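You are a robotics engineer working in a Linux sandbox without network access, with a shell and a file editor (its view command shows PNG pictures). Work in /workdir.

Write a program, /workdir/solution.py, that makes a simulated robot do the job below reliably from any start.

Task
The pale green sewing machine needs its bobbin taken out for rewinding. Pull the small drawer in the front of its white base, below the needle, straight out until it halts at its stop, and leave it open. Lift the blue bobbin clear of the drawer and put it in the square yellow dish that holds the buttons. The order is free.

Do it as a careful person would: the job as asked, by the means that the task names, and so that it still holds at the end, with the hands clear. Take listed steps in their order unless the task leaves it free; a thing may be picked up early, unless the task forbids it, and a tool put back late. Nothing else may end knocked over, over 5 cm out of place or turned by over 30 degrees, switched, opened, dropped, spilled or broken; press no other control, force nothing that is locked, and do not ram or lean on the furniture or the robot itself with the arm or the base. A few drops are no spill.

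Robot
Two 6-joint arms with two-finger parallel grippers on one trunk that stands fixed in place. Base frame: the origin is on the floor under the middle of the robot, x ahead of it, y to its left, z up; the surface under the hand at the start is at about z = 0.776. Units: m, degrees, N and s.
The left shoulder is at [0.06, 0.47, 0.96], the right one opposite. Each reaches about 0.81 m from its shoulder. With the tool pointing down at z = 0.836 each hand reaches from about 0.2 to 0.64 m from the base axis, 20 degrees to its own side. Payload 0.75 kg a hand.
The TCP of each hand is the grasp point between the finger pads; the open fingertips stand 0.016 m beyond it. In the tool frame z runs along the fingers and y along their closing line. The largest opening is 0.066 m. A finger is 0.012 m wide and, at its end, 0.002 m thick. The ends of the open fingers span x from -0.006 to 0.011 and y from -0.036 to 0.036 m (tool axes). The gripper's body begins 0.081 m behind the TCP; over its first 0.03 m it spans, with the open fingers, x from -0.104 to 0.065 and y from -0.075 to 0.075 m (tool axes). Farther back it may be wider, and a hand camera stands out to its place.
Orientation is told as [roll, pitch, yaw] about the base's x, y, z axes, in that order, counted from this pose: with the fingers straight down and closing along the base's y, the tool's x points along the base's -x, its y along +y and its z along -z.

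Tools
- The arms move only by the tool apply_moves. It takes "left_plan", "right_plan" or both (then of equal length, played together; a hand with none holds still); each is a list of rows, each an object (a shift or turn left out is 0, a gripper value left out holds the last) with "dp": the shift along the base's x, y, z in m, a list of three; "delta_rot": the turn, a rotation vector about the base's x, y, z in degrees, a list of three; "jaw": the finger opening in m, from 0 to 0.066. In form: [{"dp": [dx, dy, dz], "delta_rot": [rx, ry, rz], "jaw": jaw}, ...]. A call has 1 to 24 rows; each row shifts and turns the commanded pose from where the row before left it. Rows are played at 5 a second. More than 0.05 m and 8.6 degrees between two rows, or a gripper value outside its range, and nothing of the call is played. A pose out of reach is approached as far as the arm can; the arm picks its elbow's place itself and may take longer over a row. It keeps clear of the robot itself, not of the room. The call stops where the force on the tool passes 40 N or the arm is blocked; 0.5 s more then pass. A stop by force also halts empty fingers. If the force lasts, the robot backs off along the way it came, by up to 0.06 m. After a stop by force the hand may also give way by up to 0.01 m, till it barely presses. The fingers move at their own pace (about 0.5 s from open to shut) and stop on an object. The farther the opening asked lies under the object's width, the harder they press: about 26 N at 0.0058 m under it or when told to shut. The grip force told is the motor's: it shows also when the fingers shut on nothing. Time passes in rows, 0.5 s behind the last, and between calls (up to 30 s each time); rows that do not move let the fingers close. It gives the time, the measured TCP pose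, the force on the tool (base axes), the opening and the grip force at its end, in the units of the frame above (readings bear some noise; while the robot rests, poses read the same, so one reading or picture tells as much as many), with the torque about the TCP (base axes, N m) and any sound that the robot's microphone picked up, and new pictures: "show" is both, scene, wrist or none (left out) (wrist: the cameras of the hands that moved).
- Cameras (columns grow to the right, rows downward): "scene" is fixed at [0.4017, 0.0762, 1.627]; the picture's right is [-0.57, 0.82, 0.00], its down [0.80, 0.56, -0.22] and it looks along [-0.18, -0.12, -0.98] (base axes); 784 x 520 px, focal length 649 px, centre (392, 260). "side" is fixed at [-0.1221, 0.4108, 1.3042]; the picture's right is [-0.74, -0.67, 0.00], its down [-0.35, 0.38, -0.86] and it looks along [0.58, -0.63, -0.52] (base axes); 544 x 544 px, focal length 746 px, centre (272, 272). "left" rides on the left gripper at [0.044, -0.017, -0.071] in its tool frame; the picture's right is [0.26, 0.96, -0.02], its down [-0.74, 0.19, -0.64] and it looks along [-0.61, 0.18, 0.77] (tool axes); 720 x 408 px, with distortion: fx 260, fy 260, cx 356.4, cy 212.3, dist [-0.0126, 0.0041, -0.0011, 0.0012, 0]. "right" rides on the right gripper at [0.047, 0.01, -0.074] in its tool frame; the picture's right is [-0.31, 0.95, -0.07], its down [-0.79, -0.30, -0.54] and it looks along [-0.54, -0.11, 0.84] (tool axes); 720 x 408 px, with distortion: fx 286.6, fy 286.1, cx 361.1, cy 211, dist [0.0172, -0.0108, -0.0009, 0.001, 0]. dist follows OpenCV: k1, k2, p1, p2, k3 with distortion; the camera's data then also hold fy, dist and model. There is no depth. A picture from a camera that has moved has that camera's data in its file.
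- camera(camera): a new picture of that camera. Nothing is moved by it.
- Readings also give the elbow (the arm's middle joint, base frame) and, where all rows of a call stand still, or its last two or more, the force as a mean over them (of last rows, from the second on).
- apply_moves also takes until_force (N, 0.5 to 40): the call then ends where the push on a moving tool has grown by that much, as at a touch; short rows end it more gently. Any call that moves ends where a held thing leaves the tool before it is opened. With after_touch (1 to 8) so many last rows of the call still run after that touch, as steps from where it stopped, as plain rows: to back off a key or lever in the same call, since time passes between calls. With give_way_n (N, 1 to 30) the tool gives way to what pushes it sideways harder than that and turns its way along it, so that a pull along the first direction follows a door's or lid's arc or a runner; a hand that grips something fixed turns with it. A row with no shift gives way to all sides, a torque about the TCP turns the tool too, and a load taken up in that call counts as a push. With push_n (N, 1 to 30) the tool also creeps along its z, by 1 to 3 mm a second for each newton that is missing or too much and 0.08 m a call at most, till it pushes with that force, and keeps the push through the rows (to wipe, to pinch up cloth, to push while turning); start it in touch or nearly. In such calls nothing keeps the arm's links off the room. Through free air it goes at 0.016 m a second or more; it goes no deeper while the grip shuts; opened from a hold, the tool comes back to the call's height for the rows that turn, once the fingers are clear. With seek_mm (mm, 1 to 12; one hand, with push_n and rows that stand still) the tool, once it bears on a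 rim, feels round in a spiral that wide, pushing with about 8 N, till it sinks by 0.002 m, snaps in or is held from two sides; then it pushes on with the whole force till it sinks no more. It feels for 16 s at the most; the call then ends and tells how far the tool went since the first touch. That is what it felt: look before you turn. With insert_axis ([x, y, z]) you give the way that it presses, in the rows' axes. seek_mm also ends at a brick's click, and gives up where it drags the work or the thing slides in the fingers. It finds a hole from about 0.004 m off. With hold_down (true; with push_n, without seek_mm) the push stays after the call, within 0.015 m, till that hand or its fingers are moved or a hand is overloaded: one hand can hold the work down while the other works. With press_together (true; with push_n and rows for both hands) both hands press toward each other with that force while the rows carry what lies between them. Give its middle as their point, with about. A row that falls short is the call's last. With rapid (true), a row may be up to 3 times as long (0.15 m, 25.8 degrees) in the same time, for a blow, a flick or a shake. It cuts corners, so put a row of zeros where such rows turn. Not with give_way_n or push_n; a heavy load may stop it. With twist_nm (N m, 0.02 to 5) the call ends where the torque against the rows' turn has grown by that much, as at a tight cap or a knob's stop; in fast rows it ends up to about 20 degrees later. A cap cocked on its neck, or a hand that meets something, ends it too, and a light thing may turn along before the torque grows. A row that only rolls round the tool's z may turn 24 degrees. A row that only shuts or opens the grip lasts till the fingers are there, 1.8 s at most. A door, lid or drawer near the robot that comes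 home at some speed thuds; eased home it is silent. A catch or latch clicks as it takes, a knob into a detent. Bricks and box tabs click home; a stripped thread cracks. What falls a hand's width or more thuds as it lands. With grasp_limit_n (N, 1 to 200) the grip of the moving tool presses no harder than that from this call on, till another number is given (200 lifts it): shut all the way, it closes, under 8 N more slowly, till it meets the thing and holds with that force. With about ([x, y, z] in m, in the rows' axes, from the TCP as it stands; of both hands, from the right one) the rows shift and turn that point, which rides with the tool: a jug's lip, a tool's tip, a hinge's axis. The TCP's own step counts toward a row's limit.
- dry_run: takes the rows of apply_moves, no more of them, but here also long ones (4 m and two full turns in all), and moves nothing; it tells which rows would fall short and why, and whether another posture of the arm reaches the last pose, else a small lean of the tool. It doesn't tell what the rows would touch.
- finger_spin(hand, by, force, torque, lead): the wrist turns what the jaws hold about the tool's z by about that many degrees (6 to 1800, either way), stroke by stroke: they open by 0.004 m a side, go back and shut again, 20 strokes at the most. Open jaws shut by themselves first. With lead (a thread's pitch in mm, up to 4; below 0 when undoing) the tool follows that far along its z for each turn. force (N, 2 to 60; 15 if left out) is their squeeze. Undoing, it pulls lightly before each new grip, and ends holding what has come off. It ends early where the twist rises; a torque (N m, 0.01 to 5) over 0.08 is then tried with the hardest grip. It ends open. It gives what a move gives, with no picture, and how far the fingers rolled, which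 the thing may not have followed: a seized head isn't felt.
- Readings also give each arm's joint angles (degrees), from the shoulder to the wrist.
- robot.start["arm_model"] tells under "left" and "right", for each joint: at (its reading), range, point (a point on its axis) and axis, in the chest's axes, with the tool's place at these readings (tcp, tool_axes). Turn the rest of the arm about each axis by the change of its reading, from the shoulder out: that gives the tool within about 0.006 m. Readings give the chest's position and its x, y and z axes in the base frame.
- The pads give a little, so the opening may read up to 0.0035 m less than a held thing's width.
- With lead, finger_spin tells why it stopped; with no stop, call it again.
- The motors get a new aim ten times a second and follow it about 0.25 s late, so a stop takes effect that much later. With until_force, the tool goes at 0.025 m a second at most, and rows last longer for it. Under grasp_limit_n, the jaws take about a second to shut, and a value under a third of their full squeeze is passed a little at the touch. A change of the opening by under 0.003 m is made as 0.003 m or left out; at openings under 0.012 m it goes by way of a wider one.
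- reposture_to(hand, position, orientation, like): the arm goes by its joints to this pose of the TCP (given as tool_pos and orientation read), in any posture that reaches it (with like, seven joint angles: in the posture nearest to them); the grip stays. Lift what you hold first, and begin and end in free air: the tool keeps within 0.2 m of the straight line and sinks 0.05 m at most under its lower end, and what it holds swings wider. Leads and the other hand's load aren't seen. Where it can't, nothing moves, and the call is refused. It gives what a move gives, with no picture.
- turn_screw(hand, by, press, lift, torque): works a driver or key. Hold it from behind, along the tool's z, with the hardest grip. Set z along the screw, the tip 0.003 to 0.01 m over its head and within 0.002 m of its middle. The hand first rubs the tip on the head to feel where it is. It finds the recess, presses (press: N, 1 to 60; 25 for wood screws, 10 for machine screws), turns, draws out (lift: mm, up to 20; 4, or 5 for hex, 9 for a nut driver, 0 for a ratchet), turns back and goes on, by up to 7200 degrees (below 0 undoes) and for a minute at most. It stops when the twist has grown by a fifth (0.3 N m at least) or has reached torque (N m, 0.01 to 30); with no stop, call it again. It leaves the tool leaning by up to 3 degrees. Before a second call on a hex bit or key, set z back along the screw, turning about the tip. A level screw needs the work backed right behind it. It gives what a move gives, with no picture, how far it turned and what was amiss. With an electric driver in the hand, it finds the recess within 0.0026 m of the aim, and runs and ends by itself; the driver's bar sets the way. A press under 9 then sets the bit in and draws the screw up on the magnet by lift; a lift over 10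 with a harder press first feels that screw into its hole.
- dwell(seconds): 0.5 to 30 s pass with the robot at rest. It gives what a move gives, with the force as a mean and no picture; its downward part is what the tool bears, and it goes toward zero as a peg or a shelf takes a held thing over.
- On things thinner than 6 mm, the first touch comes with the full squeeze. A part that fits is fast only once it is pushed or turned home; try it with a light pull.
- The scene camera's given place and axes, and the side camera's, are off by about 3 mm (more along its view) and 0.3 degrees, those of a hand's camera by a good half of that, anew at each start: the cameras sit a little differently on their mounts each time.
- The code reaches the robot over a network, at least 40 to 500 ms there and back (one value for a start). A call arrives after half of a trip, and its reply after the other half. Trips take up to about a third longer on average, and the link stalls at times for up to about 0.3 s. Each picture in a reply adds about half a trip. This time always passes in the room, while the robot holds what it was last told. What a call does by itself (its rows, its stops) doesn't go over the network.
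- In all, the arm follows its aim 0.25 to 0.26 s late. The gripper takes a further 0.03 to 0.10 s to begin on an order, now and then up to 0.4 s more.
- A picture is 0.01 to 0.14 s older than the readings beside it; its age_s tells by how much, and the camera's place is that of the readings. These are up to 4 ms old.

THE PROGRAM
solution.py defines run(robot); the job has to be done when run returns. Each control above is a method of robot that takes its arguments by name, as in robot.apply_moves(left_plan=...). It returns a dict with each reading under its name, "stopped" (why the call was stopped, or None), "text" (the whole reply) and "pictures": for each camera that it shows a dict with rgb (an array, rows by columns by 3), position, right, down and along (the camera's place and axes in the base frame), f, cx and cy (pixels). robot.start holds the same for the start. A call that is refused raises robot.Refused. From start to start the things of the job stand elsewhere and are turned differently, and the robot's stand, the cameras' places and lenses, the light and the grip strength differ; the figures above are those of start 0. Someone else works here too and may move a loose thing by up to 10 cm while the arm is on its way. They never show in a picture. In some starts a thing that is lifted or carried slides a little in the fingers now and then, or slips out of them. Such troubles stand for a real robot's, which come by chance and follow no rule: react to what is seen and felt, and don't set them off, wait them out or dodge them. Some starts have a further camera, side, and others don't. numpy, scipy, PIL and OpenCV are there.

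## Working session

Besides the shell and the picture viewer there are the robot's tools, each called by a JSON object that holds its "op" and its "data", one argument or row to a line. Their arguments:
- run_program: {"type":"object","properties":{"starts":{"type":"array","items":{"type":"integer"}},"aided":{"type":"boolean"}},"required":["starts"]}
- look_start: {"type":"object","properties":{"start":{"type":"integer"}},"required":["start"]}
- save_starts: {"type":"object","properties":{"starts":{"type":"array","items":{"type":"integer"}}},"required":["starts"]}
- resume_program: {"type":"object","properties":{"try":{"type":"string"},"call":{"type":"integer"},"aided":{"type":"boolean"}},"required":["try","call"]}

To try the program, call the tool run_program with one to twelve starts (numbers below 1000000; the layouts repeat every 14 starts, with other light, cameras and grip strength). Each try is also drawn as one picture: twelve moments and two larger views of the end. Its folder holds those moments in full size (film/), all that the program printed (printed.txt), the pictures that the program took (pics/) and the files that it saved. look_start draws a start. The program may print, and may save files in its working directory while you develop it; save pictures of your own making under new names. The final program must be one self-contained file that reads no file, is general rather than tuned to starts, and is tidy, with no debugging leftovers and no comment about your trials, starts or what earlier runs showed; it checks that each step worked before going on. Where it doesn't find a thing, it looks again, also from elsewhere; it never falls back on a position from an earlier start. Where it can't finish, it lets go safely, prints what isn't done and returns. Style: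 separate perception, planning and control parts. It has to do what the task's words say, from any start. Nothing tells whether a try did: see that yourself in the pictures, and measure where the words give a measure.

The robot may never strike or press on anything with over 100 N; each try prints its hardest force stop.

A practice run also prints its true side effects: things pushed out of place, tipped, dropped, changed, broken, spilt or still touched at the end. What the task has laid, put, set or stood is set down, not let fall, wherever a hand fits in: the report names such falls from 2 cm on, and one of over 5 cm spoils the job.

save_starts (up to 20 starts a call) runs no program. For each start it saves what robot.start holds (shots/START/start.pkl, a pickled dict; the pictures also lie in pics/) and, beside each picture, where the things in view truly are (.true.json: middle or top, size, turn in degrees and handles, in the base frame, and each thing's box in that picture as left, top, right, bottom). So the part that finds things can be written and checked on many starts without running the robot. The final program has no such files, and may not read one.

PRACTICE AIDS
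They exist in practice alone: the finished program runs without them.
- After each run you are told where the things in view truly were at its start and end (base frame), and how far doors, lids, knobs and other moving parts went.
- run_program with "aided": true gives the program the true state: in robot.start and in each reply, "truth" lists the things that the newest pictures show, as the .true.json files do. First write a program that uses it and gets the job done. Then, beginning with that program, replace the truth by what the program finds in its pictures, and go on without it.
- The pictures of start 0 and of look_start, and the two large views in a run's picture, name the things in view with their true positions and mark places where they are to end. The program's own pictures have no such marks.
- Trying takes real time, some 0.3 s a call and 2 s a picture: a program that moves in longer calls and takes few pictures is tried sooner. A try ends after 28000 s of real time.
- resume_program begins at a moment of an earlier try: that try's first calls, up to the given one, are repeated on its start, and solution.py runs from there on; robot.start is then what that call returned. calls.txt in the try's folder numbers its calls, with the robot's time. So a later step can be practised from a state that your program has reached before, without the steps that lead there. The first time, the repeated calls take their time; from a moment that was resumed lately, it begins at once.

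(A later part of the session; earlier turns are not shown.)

{"op": "run_program", "data": {
  "starts": [406,407,408,409,410,411,412],
  "aided": false
}}

```text
start 406: the program ran to its end; ended at 294 s after 125 calls; force stops 0; side effects: none; picture: runs/031_start406/film.png
truly, at the start (base frame, m): sewing machine bobbin drawer middle [0.47, 0.084, 0.795], slid to 0.0 (shut 0.0, open 0.055); button saucer top [0.369, -0.096, 0.779], turned 180.0 degrees; sewing machine bobbin winder middle [0.559, -0.175, 1.053], slid to 0.0 (shut 0.0, open 0.02); sewing machine start button middle [0.489, -0.16, 0.876], slid to -0.0 (shut 0.0, open 0.003); sewing machine needle bar middle [0.541, 0.084, 0.893], slid to -0.0 (shut 0.0, open 0.012); sewing machine presser foot middle [0.562, 0.127, 0.892], slid to 0.0 (shut 0.0, open 0.012); sewing machine power switch middle [0.482, -0.215, 0.872], turned to -0.0 degrees (shut 0.0, open 36.0); sewing machine middle [0.547, -0.04, 0.918], turned -90.0 degrees; sewing button middle [0.344, -0.119, 0.782], turned 180.0 degrees; button saucer middle [0.369, -0.096, 0.786], turned 180.0 degrees; sewing machine hand wheel middle [0.553, -0.259, 0.986], turned to 0.0 degrees (shut 0.0, open 360.0); sewing button middle [0.344, -0.069, 0.782], turned 180.0 degrees; denim patch middle [0.436, 0.322, 0.777], its own corners [[0.515, 0.258, 0.778], [0.498, 0.395, 0.777], [0.361, 0.383, 0.777], [0.378, 0.247, 0.778]], 100% lying open; sewing button middle [0.394, -0.122, 0.782], turned 180.0 degrees; sewing button middle [0.395, -0.072, 0.782], turned 180.0 degrees; thread spool middle [0.393, -0.351, 0.791], turned 90.0 degrees
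truly, at the end (base frame, m): sewing machine bobbin drawer middle [0.415, 0.084, 0.795], slid to 0.055 (shut 0.0, open 0.055); fitted bobbin middle [0.367, -0.097, 0.786], turned -25.0 degrees; button saucer top [0.369, -0.097, 0.779], turned 180.0 degrees; thread spool middle [0.393, -0.351, 0.791], turned 90.0 degrees; empty bobbin middle [0.413, -0.411, 0.781], turned 90.0 degrees; denim patch middle [0.436, 0.322, 0.777], its own corners [[0.515, 0.258, 0.778], [0.498, 0.395, 0.777], [0.361, 0.383, 0.777], [0.378, 0.247, 0.778]], 100% lying open; sewing machine hand wheel middle [0.553, -0.259, 0.986], turned to 0.0 degrees (shut 0.0, open 360.0); sewing machine power switch middle [0.482, -0.215, 0.872], turned to -0.0 degrees (shut 0.0, open 36.0); water distiller start button middle [0.42, -0.776, 0.879], slid to -0.0 (shut 0.0, open 0.003); sewing machine bobbin winder middle [0.559, -0.175, 1.053], slid to 0.0 (shut 0.0, open 0.02); sewing machine presser foot middle [0.562, 0.127, 0.892], slid to 0.0 (shut 0.0, open 0.012); sewing machine start button middle [0.489, -0.16, 0.876], slid to -0.0 (shut 0.0, open 0.003); sewing machine needle bar middle [0.541, 0.084, 0.893], slid to -0.0 (shut 0.0, open 0.012); sewing button middle [0.344, -0.12, 0.782], turned 180.0 degrees; sewing button middle [0.394, -0.123, 0.782], turned 180.0 degrees
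truly, parts that move: sewing machine bobbin drawer slides from 0 (shut) to 55 (open) mm: 0 at the start, 0 to 55 on the way, 55 at the end; sewing machine bobbin winder slides from 0 (shut) to 20 (open) mm: 0 at the start, 0 to 0 on the way, 0 at the end; sewing machine start button slides from 0 (shut) to 3 (open) mm: -0 at the start, -0 to -0 on the way, -0 at the end; sewing machine needle bar slides from 0 (shut) to 12 (open) mm: -0 at the start, -0 to -0 on the way, -0 at the end; sewing machine presser foot slides from 0 (shut) to 12 (open) mm: 0 at the start, 0 to 0 on the way, 0 at the end; sewing machine power switch turns from 0 (shut) to 36 (open) degrees: -0 at the start, -0 to -0 on the way, -0 at the end; sewing machine hand wheel turns from 0 (shut) to 360 (open) degrees: 0 at the start, 0 to 0 on the way, 0 at the end; water distiller start button slides from 0 (shut) to 3 (open) mm: -0 at the start, -0 to -0 on the way, -0 at the end
Setback: the drawer has slid back from its stop
Done: the drawer is open to its stop and the bobbin lies in the dish.

start 407: the program ran to its end; ended at 182 s after 77 calls; force stops 0; side effects: none; picture: runs/031_start407/film.png
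truly, at the start (base frame, m): sewing machine bobbin drawer middle [0.49, -0.12, 0.807], slid to 0.0 (shut 0.0, open 0.055); button saucer top [0.354, -0.427, 0.791], turned 2.0 degrees; denim patch middle [0.485, 0.119, 0.788], its own corners [[0.555, 0.047, 0.79], [0.555, 0.185, 0.789], [0.418, 0.189, 0.789], [0.418, 0.052, 0.79]], 100% lying open; sewing machine needle bar middle [0.561, -0.129, 0.904], slid to -0.0 (shut 0.0, open 0.012); sewing machine presser foot middle [0.586, -0.089, 0.904], slid to 0.0 (shut 0.0, open 0.012); sewing machine start button middle [0.48, -0.366, 0.887], slid to -0.0 (shut 0.0, open 0.003); sewing machine power switch middle [0.467, -0.419, 0.884], turned to -0.0 degrees (shut 0.0, open 36.0); sewing machine bobbin winder middle [0.548, -0.389, 1.064], slid to 0.0 (shut 0.0, open 0.02); sewing button middle [0.328, -0.401, 0.793], turned 2.0 degrees; sewing machine hand wheel middle [0.532, -0.471, 0.997], turned to 0.0 degrees (shut 0.0, open 360.0); button saucer middle [0.354, -0.427, 0.798], turned 2.0 degrees; sewing button middle [0.379, -0.402, 0.793], turned 2.0 degrees; sewing button middle [0.328, -0.452, 0.793], turned 2.0 degrees; sewing button middle [0.38, -0.453, 0.793], turned 2.0 degrees; sewing machine middle [0.552, -0.253, 0.929], turned -97.0 degrees; thread spool middle [0.362, -0.543, 0.809], turned 83.0 degrees
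truly, at the end (base frame, m): sewing machine bobbin drawer middle [0.436, -0.114, 0.807], slid to 0.0543 (shut 0.0, open 0.055); fitted bobbin middle [0.357, -0.435, 0.797], turned -50.0 degrees; button saucer top [0.358, -0.43, 0.791], turned 2.0 degrees; empty bobbin middle [0.376, -0.605, 0.793], turned 83.0 degrees; thread spool middle [0.362, -0.543, 0.809], turned 83.0 degrees; sewing machine hand wheel middle [0.532, -0.471, 0.997], turned to 0.0 degrees (shut 0.0, open 360.0); denim patch middle [0.485, 0.119, 0.788], its own corners [[0.555, 0.047, 0.79], [0.555, 0.185, 0.789], [0.418, 0.189, 0.789], [0.418, 0.052, 0.79]], 100% lying open; sewing button middle [0.333, -0.455, 0.793], turned 2.0 degrees; sewing machine power switch middle [0.467, -0.419, 0.884], turned to -0.0 degrees (shut 0.0, open 36.0); sewing button middle [0.385, -0.456, 0.793], turned 2.0 degrees; button saucer middle [0.358, -0.43, 0.798], turned 2.0 degrees; water distiller start button middle [0.339, -0.969, 0.89], slid to -0.0 (shut 0.0, open 0.003); sewing button middle [0.332, -0.404, 0.793], turned 2.0 degrees; sewing button middle [0.383, -0.405, 0.793], turned 2.0 degrees; sewing machine bobbin winder middle [0.548, -0.389, 1.064], slid to 0.0 (shut 0.0, open 0.02); sewing machine start button middle [0.48, -0.366, 0.887], slid to -0.0 (shut 0.0, open 0.003)
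truly, parts that move: sewing machine bobbin drawer slides from 0 (shut) to 55 (open) mm: 0 at the start, 0 to 55 on the way, 54.3 at the end; sewing machine needle bar slides from 0 (shut) to 12 (open) mm: -0 at the start, -0 to -0 on the way, -0 at the end; sewing machine presser foot slides from 0 (shut) to 12 (open) mm: 0 at the start, 0 to 0 on the way, 0 at the end; sewing machine start button slides from 0 (shut) to 3 (open) mm: -0 at the start, -0 to -0 on the way, -0 at the end; sewing machine power switch turns from 0 (shut) to 36 (open) degrees: -0 at the start, -0 to -0 on the way, -0 at the end; sewing machine bobbin winder slides from 0 (shut) to 20 (open) mm: 0 at the start, 0 to 0 on the way, 0 at the end; sewing machine hand wheel turns from 0 (shut) to 360 (open) degrees: 0 at the start, 0 to 0 on the way, 0 at the end; odd socks drawer slides from 0 (shut) to 302 (open) mm: 0 at the start, 0 to 0 on the way, 0 at the end
Done: the drawer is open to its stop and the bobbin lies in the dish.

start 408: the program ran to its end; ended at 161 s after 71 calls; force stops 0; side effects: none; picture: runs/031_start408/film.png
truly, at the start (base frame, m): sewing machine bobbin drawer middle [0.449, 0.162, 0.81], slid to 0.0 (shut 0.0, open 0.055); fitted bobbin middle [0.455, 0.16, 0.811], turned -26.0 degrees; button saucer top [0.336, 0.06, 0.793], turned -6.0 degrees; sewing machine start button middle [0.488, -0.081, 0.89], slid to -0.0 (shut 0.0, open 0.003); sewing button middle [0.357, 0.031, 0.796], turned -6.0 degrees; sewing button middle [0.307, 0.039, 0.796], turned -6.0 degrees; button saucer middle [0.336, 0.06, 0.8], turned -6.0 degrees; sewing button middle [0.363, 0.08, 0.796], turned -6.0 degrees; sewing machine middle [0.536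, 0.044, 0.932], turned -85.0 degrees; sewing button middle [0.314, 0.088, 0.796], turned -6.0 degrees; sewing machine power switch middle [0.485, -0.136, 0.886], turned to -0.0 degrees (shut 0.0, open 36.0); sewing machine needle bar middle [0.52, 0.168, 0.907], slid to -0.0 (shut 0.0, open 0.012); sewing machine bobbin winder middle [0.559, -0.089, 1.067], slid to 0.0 (shut 0.0, open 0.02); denim patch middle [0.396, 0.396, 0.791], its own corners [[0.48, 0.339, 0.793], [0.452, 0.474, 0.792], [0.317, 0.451, 0.792], [0.344, 0.316, 0.792]], 100% lying open; sewing machine hand wheel middle [0.559, -0.174, 1.0], turned to 0.0 degrees (shut 0.0, open 360.0); sewing machine presser foot middle [0.537, 0.212, 0.907], slid to 0.0 (shut 0.0, open 0.012)
truly, at the end (base frame, m): sewing machine bobbin drawer middle [0.394, 0.157, 0.81], slid to 0.055 (shut 0.0, open 0.055); fitted bobbin middle [0.338, 0.056, 0.8], turned 22.0 degrees; button saucer top [0.34, 0.056, 0.793], turned -6.0 degrees; thread spool middle [0.408, -0.278, 0.812], turned 95.0 degrees; denim patch middle [0.396, 0.396, 0.791], its own corners [[0.48, 0.339, 0.793], [0.452, 0.474, 0.792], [0.317, 0.451, 0.792], [0.344, 0.316, 0.792]], 100% lying open; empty bobbin middle [0.433, -0.336, 0.796], turned 95.0 degrees; handkerchief middle [0.41, 0.608, 0.79], its own corners [[0.511, 0.505, 0.792], [0.514, 0.703, 0.791], [0.315, 0.706, 0.792], [0.313, 0.509, 0.792]], 100% lying open; sewing machine hand wheel middle [0.559, -0.174, 1.0], turned to -0.0 degrees (shut 0.0, open 360.0); sewing machine power switch middle [0.485, -0.136, 0.887], turned to -0.0 degrees (shut 0.0, open 36.0); sewing machine presser foot middle [0.537, 0.212, 0.907], slid to 0.0 (shut 0.0, open 0.012); sewing machine needle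 bar middle [0.52, 0.168, 0.907], slid to -0.0 (shut 0.0, open 0.012); sewing machine start button middle [0.488, -0.081, 0.89], slid to -0.0 (shut 0.0, open 0.003); sewing machine bobbin winder middle [0.559, -0.089, 1.067], slid to 0.0 (shut 0.0, open 0.02); water distiller start button middle [0.469, -0.699, 0.893], slid to -0.0 (shut 0.0, open 0.003); sewing button middle [0.317, 0.085, 0.796], turned -6.0 degrees
truly, parts that move: sewing machine bobbin drawer slides from 0 (shut) to 55 (open) mm: 0 at the start, 0 to 55 on the way, 55 at the end; sewing machine start button slides from 0 (shut) to 3 (open) mm: -0 at the start, -0 to -0 on the way, -0 at the end; sewing machine power switch turns from 0 (shut) to 36 (open) degrees: -0 at the start, -0 to -0 on the way, -0 at the end; sewing machine needle bar slides from 0 (shut) to 12 (open) mm: -0 at the start, -0 to -0 on the way, -0 at the end; sewing machine bobbin winder slides from 0 (shut) to 20 (open) mm: 0 at the start, 0 to 0 on the way, 0 at the end; sewing machine hand wheel turns from 0 (shut) to 360 (open) degrees: 0 at the start, 0 to 0 on the way, -0 at the end; sewing machine presser foot slides from 0 (shut) to 12 (open) mm: 0 at the start, 0 to 0 on the way, 0 at the end; water distiller start button slides from 0 (shut) to 3 (open) mm: -0 at the start, -0 to -0 on the way, -0 at the end
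Done: the drawer is open to its stop and the bobbin lies in the dish.

start 409: the program ran to its end; ended at 343 s after 124 calls; force stops 0; side effects: none; picture: runs/031_start409/film.png
truly, at the start (base frame, m): sewing machine bobbin drawer middle [0.549, 0.527, 0.807], slid to 0.0 (shut 0.0, open 0.055); button saucer top [0.455, 0.433, 0.79], turned -2.0 degrees; thread spool middle [0.447, 0.097, 0.801], turned 166.0 degrees; empty bobbin middle [0.464, 0.036, 0.793], turned 87.0 degrees; sewing button middle [0.429, 0.41, 0.793], turned -2.0 degrees; sewing button middle [0.431, 0.46, 0.793], turned -2.0 degrees; button saucer middle [0.455, 0.433, 0.797], turned -2.0 degrees; sewing button middle [0.48, 0.456, 0.793], turned -2.0 degrees; sewing button middle [0.479, 0.406, 0.793], turned -2.0 degrees; sewing machine power switch middle [0.544, 0.227, 0.884], turned to -0.0 degrees (shut 0.0, open 36.0); sewing machine start button middle [0.554, 0.282, 0.887], slid to -0.0 (shut 0.0, open 0.003); sewing machine middle [0.619, 0.398, 0.929], turned -93.0 degrees; sewing machine hand wheel middle [0.612, 0.179, 0.997], turned to 0.0 degrees (shut 0.0, open 360.0); sewing machine needle bar middle [0.62, 0.523, 0.904], slid to -0.0 (shut 0.0, open 0.012); sewing machine bobbin winder middle [0.623, 0.263, 1.065], slid to 0.0 (shut 0.0, open 0.02); sewing machine presser foot middle [0.643, 0.564, 0.904], slid to 0.0 (shut 0.0, open 0.012)
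truly, at the end (base frame, m): sewing machine bobbin drawer middle [0.494, 0.53, 0.807], slid to 0.055 (shut 0.0, open 0.055); fitted bobbin middle [0.455, 0.433, 0.797], turned 155.0 degrees; button saucer top [0.456, 0.434, 0.79], turned -2.0 degrees; water distiller start button middle [0.449, -0.329, 0.89], slid to -0.0 (shut 0.0, open 0.003); empty bobbin middle [0.464, 0.036, 0.793], turned 87.0 degrees; distilled water jug middle [0.497, -0.394, 0.941], turned 107.0 degrees; denim patch middle [0.529, 0.766, 0.789], its own corners [[0.604, 0.698, 0.79], [0.595, 0.836, 0.789], [0.458, 0.831, 0.789], [0.467, 0.695, 0.79]], 100% lying open; thread spool middle [0.447, 0.097, 0.801], turned 166.0 degrees; handkerchief middle [0.572, 0.974, 0.788], its own corners [[0.658, 0.859, 0.79], [0.688, 1.054, 0.788], [0.492, 1.084, 0.79], [0.462, 0.89, 0.79]], 100% lying open; sewing button middle [0.432, 0.46, 0.793], turned -2.0 degrees
truly, parts that move: sewing machine bobbin drawer slides from 0 (shut) to 55 (open) mm: 0 at the start, 0 to 55 on the way, 55 at the end; sewing machine power switch turns from 0 (shut) to 36 (open) degrees: -0 at the start, -0 to -0 on the way, -0 at the end; sewing machine start button slides from 0 (shut) to 3 (open) mm: -0 at the start, -0 to -0 on the way, -0 at the end; sewing machine hand wheel turns from 0 (shut) to 360 (open) degrees: 0 at the start, 0 to 0 on the way, 0 at the end; sewing machine needle bar slides from 0 (shut) to 12 (open) mm: -0 at the start, -0 to -0 on the way, -0 at the end; sewing machine bobbin winder slides from 0 (shut) to 20 (open) mm: 0 at the start, 0 to 0 on the way, 0 at the end; sewing machine presser foot slides from 0 (shut) to 12 (open) mm: 0 at the start, 0 to 0 on the way, 0 at the end;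 water distiller start button slides from 0 (shut) to 3 (open) mm: -0 at the start, -0 to -0 on the way, -0 at the end
Setback: the drawer has slid back from its stop
Done: the drawer is open to its stop and the bobbin lies in the dish.

start 410: the program ran to its end; ended at 178 s after 74 calls; force stops 0; side effects: none; picture: runs/031_start410/film.png
truly, at the start (base frame, m): sewing machine bobbin drawer middle [0.471, 0.005, 0.801], slid to 0.0 (shut 0.0, open 0.055); fitted bobbin middle [0.47, 0.009, 0.802], turned 177.0 degrees; button saucer top [0.338, -0.102, 0.785], turned -57.0 degrees; sewing machine bobbin winder middle [0.532, -0.263, 1.059], slid to 0.0 (shut 0.0, open 0.02); sewing machine start button middle [0.464, -0.241, 0.881], slid to -0.0 (shut 0.0, open 0.003); sewing machine power switch middle [0.451, -0.295, 0.878], turned to -0.0 degrees (shut 0.0, open 36.0); sewing machine needle bar middle [0.541, -0.003, 0.898], slid to -0.0 (shut 0.0, open 0.012); sewing machine middle [0.534, -0.127, 0.923], turned -96.0 degrees; sewing machine presser foot middle [0.566, 0.037, 0.898], slid to 0.0 (shut 0.0, open 0.012); sewing button middle [0.329, -0.138, 0.788], turned -57.0 degrees; button saucer middle [0.338, -0.102, 0.792], turned -57.0 degrees; sewing button middle [0.303, -0.093, 0.788], turned -57.0 degrees; sewing button middle [0.372, -0.11, 0.788], turned -57.0 degrees; sewing button middle [0.346, -0.066, 0.788], turned -57.0 degrees; denim patch middle [0.462, 0.244, 0.783], its own corners [[0.533, 0.173, 0.784], [0.532, 0.311, 0.783], [0.394, 0.313, 0.783], [0.396, 0.176, 0.784]], 100% lying open; thread spool middle [0.348, -0.42, 0.803], turned 84.0 degrees
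truly, at the end (base frame, m): sewing machine bobbin drawer middle [0.416, 0.01, 0.801], slid to 0.055 (shut 0.0, open 0.055); fitted bobbin middle [0.339, -0.104, 0.791], turned 127.0 degrees; button saucer top [0.339, -0.103, 0.785], turned -57.0 degrees; thread spool middle [0.348, -0.42, 0.803], turned 84.0 degrees; sewing machine hand wheel middle [0.516, -0.346, 0.991], turned to 0.0 degrees (shut 0.0, open 360.0); empty bobbin middle [0.362, -0.482, 0.787], turned 84.0 degrees; sewing machine power switch middle [0.451, -0.295, 0.878], turned to -0.0 degrees (shut 0.0, open 36.0); sewing machine bobbin winder middle [0.532, -0.263, 1.059], slid to 0.0 (shut 0.0, open 0.02); denim patch middle [0.462, 0.244, 0.783], its own corners [[0.533, 0.173, 0.784], [0.532, 0.311, 0.783], [0.394, 0.313, 0.783], [0.396, 0.176, 0.784]], 100% lying open; sewing machine start button middle [0.464, -0.241, 0.881], slid to -0.0 (shut 0.0, open 0.003); handkerchief middle [0.515, 0.45, 0.782], its own corners [[0.595, 0.331, 0.784], [0.634, 0.524, 0.782], [0.44, 0.564, 0.784], [0.401, 0.371, 0.784]], 100% lying open; sewing machine presser foot middle [0.566, 0.037, 0.898], slid to 0.0 (shut 0.0, open 0.012); sewing button middle [0.33, -0.139, 0.788], turned -57.0 degrees; sewing machine needle bar middle [0.541, -0.003, 0.898], slid to -0.0 (shut 0.0, open 0.012); sewing machine middle [0.534, -0.127, 0.923], turned -96.0 degrees; water distiller start button middle [0.33, -0.845, 0.884], slid to -0.0 (shut 0.0, open 0.003)
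truly, parts that move: sewing machine bobbin drawer slides from 0 (shut) to 55 (open) mm: 0 at the start, 0 to 55 on the way, 55 at the end; sewing machine bobbin winder slides from 0 (shut) to 20 (open) mm: 0 at the start, 0 to 0 on the way, 0 at the end; sewing machine start button slides from 0 (shut) to 3 (open) mm: -0 at the start, -0 to -0 on the way, -0 at the end; sewing machine power switch turns from 0 (shut) to 36 (open) degrees: -0 at the start, -0 to -0 on the way, -0 at the end; sewing machine needle bar slides from 0 (shut) to 12 (open) mm: -0 at the start, -0 to -0 on the way, -0 at the end; sewing machine presser foot slides from 0 (shut) to 12 (open) mm: 0 at the start, 0 to 0 on the way, 0 at the end; water distiller start button slides from 0 (shut) to 3 (open) mm: -0 at the start, -0 to -0 on the way, -0 at the end; sewing machine hand wheel turns from 0 (shut) to 360 (open) degrees: 0 at the start, 0 to 0 on the way, 0 at the end
Done: the drawer is open to its stop and the bobbin lies in the dish.

start 411: the program ran to its end; ended at 286 s after 129 calls; force stops 0; side effects: none; picture: runs/031_start411/film.png
truly, at the start (base frame, m): sewing machine bobbin drawer middle [0.472, 0.058, 0.792], slid to 0.0 (shut 0.0, open 0.055); button saucer top [0.35, -0.195, 0.776], turned 163.0 degrees; sewing machine bobbin winder middle [0.539, -0.208, 1.05], slid to 0.0 (shut 0.0, open 0.02); sewing machine start button middle [0.471, -0.187, 0.872], slid to -0.0 (shut 0.0, open 0.003); sewing button middle [0.333, -0.161, 0.779], turned 163.0 degrees; sewing machine power switch middle [0.459, -0.242, 0.869], turned to -0.0 degrees (shut 0.0, open 36.0); sewing machine middle [0.538, -0.072, 0.914], turned -95.0 degrees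; sewing button middle [0.318, -0.211, 0.779], turned 163.0 degrees; button saucer middle [0.35, -0.195, 0.783], turned 163.0 degrees; sewing machine needle bar middle [0.543, 0.052, 0.889], slid to -0.0 (shut 0.0, open 0.012); sewing button middle [0.384, -0.179, 0.779], turned 163.0 degrees; sewing machine hand wheel middle [0.525, -0.291, 0.982], turned to 0.0 degrees (shut 0.0, open 360.0); sewing button middle [0.367, -0.229, 0.779], turned 163.0 degrees; sewing machine presser foot middle [0.568, 0.093, 0.889], slid to 0.0 (shut 0.0, open 0.012); denim patch middle [0.459, 0.297, 0.774], its own corners [[0.532, 0.228, 0.775], [0.527, 0.365, 0.774], [0.39, 0.365, 0.774], [0.394, 0.228, 0.775]], 100% lying open; thread spool middle [0.359, -0.369, 0.794], turned 85.0 degrees
truly, at the end (base frame, m): sewing machine bobbin drawer middle [0.418, 0.063, 0.792], slid to 0.055 (shut 0.0, open 0.055); fitted bobbin middle [0.35, -0.192, 0.782], turned -15.0 degrees; button saucer top [0.352, -0.194, 0.776], turned 163.0 degrees; thread spool middle [0.359, -0.369, 0.794], turned 85.0 degrees; empty bobbin middle [0.374, -0.43, 0.778], turned 85.0 degrees; sewing machine hand wheel middle [0.525, -0.291, 0.982], turned to 0.0 degrees (shut 0.0, open 360.0); denim patch middle [0.459, 0.297, 0.774], its own corners [[0.532, 0.228, 0.775], [0.527, 0.365, 0.774], [0.39, 0.365, 0.774], [0.394, 0.228, 0.775]], 100% lying open; sewing machine power switch middle [0.459, -0.242, 0.869], turned to -0.0 degrees (shut 0.0, open 36.0); water distiller start button middle [0.349, -0.795, 0.875], slid to -0.0 (shut 0.0, open 0.003); sewing machine bobbin winder middle [0.539, -0.208, 1.05], slid to 0.0 (shut 0.0, open 0.02); sewing button middle [0.37, -0.228, 0.779], turned 163.0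 degrees; sewing button middle [0.32, -0.21, 0.779], turned 163.0 degrees; sewing machine start button middle [0.471, -0.187, 0.872], slid to -0.0 (shut 0.0, open 0.003); handkerchief middle [0.508, 0.504, 0.773], its own corners [[0.59, 0.387, 0.775], [0.626, 0.581, 0.773], [0.43, 0.617, 0.775], [0.395, 0.423, 0.775]], 100% lying open; button saucer middle [0.352, -0.194, 0.783], turned 163.0 degrees; sewing machine presser foot middle [0.568, 0.093, 0.889], slid to 0.0 (shut 0.0, open 0.012)
truly, parts that move: sewing machine bobbin drawer slides from 0 (shut) to 55 (open) mm: 0 at the start, 0 to 55 on the way, 55 at the end; sewing machine bobbin winder slides from 0 (shut) to 20 (open) mm: 0 at the start, 0 to 0 on the way, 0 at the end; sewing machine start button slides from 0 (shut) to 3 (open) mm: -0 at the start, -0 to -0 on the way, -0 at the end; sewing machine power switch turns from 0 (shut) to 36 (open) degrees: -0 at the start, -0 to -0 on the way, -0 at the end; sewing machine needle bar slides from 0 (shut) to 12 (open) mm: -0 at the start, -0 to -0 on the way, -0 at the end; sewing machine hand wheel turns from 0 (shut) to 360 (open) degrees: 0 at the start, 0 to 0 on the way, 0 at the end; sewing machine presser foot slides from 0 (shut) to 12 (open) mm: 0 at the start, 0 to 0 on the way, 0 at the end; water distiller start button slides from 0 (shut) to 3 (open) mm: -0 at the start, -0 to -0 on the way, -0 at the end
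Setback: the drawer has slid back from its stop
Done: the drawer is open to its stop and the bobbin lies in the dish.

start 412: the program ran to its end; ended at 344 s after 142 calls; force stops 0; side effects: none; picture: runs/031_start412/film.png
truly, at the start (base frame, m): sewing machine bobbin drawer middle [0.578, 0.013, 0.796], slid to 0.0 (shut 0.0, open 0.055); button saucer top [0.458, -0.209, 0.779], turned -79.0 degrees; sewing button middle [0.431, -0.188, 0.782], turned -79.0 degrees; sewing button middle [0.437, -0.238, 0.782], turned -79.0 degrees; button saucer middle [0.458, -0.209, 0.786], turned -79.0 degrees; sewing button middle [0.479, -0.181, 0.782], turned -79.0 degrees; sewing button middle [0.485, -0.229, 0.782], turned -79.0 degrees; sewing machine start button middle [0.598, -0.232, 0.876], slid to -0.0 (shut 0.0, open 0.003); sewing machine power switch middle [0.591, -0.287, 0.873], turned to -0.0 degrees (shut 0.0, open 36.0); sewing machine bobbin winder middle [0.668, -0.247, 1.053], slid to 0.0 (shut 0.0, open 0.02); sewing machine middle [0.655, -0.112, 0.918], turned -90.0 degrees; denim patch middle [0.543, 0.249, 0.778], its own corners [[0.622, 0.186, 0.779], [0.605, 0.323, 0.778], [0.468, 0.31, 0.778], [0.485, 0.175, 0.779]], 100% lying open; sewing machine needle bar middle [0.649, 0.013, 0.893], slid to -0.0 (shut 0.0, open 0.012); sewing machine presser foot middle [0.67, 0.055, 0.893], slid to 0.0 (shut 0.0, open 0.012); sewing machine hand wheel middle [0.662, -0.331, 0.986], turned to 0.0 degrees (shut 0.0, open 360.0); thread spool middle [0.503, -0.423, 0.797], turned 90.0 degrees
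truly, at the end (base frame, m): sewing machine bobbin drawer middle [0.523, 0.012, 0.796], slid to 0.055 (shut 0.0, open 0.055); fitted bobbin middle [0.462, -0.21, 0.786], turned 171.0 degrees; button saucer top [0.458, -0.21, 0.779], turned -79.0 degrees; thread spool middle [0.503, -0.423, 0.797], turned 90.0 degrees; empty bobbin middle [0.523, -0.483, 0.782], turned 90.0 degrees; denim patch middle [0.543, 0.249, 0.778], its own corners [[0.622, 0.186, 0.779], [0.605, 0.323, 0.778], [0.468, 0.31, 0.778], [0.485, 0.175, 0.779]], 100% lying open; sewing button middle [0.437, -0.238, 0.782], turned -79.0 degrees; sewing machine power switch middle [0.591, -0.287, 0.873], turned to -0.0 degrees (shut 0.0, open 36.0); sewing machine hand wheel middle [0.662, -0.331, 0.986], turned to 0.0 degrees (shut 0.0, open 360.0); handkerchief middle [0.573, 0.46, 0.777], its own corners [[0.666, 0.35, 0.778], [0.684, 0.547, 0.777], [0.486, 0.565, 0.778], [0.468, 0.369, 0.779]], 100% lying open; sewing button middle [0.485, -0.229, 0.782], turned -79.0 degrees; button saucer middle [0.458, -0.21, 0.786], turned -79.0 degrees; sewing button middle [0.431, -0.189, 0.782], turned -79.0 degrees; water distiller start button middle [0.531, -0.848, 0.879], slid to -0.0 (shut 0.0, open 0.003); sewing machine start button middle [0.598, -0.232, 0.876], slid to -0.0 (shut 0.0, open 0.003)
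truly, parts that move: sewing machine bobbin drawer slides from 0 (shut) to 55 (open) mm: 0 at the start, 0 to 55 on the way, 55 at the end; sewing machine start button slides from 0 (shut) to 3 (open) mm: -0 at the start, -0 to -0 on the way, -0 at the end; sewing machine power switch turns from 0 (shut) to 36 (open) degrees: -0 at the start, -0 to -0 on the way, -0 at the end; sewing machine bobbin winder slides from 0 (shut) to 20 (open) mm: 0 at the start, 0 to 0 on the way, 0 at the end; sewing machine needle bar slides from 0 (shut) to 12 (open) mm: -0 at the start, -0 to -0 on the way, -0 at the end; sewing machine presser foot slides from 0 (shut) to 12 (open) mm: 0 at the start, 0 to 0 on the way, 0 at the end; sewing machine hand wheel turns from 0 (shut) to 360 (open) degrees: 0 at the start, 0 to 0 on the way, 0 at the end; water distiller start button slides from 0 (shut) to 3 (open) mm: -0 at the start, -0 to -0 on the way, -0 at the end
Setback: the drawer is short of its stop
Setback: the drawer has slid back from its stop
Done: the drawer is open to its stop and the bobbin lies in the dish.
```

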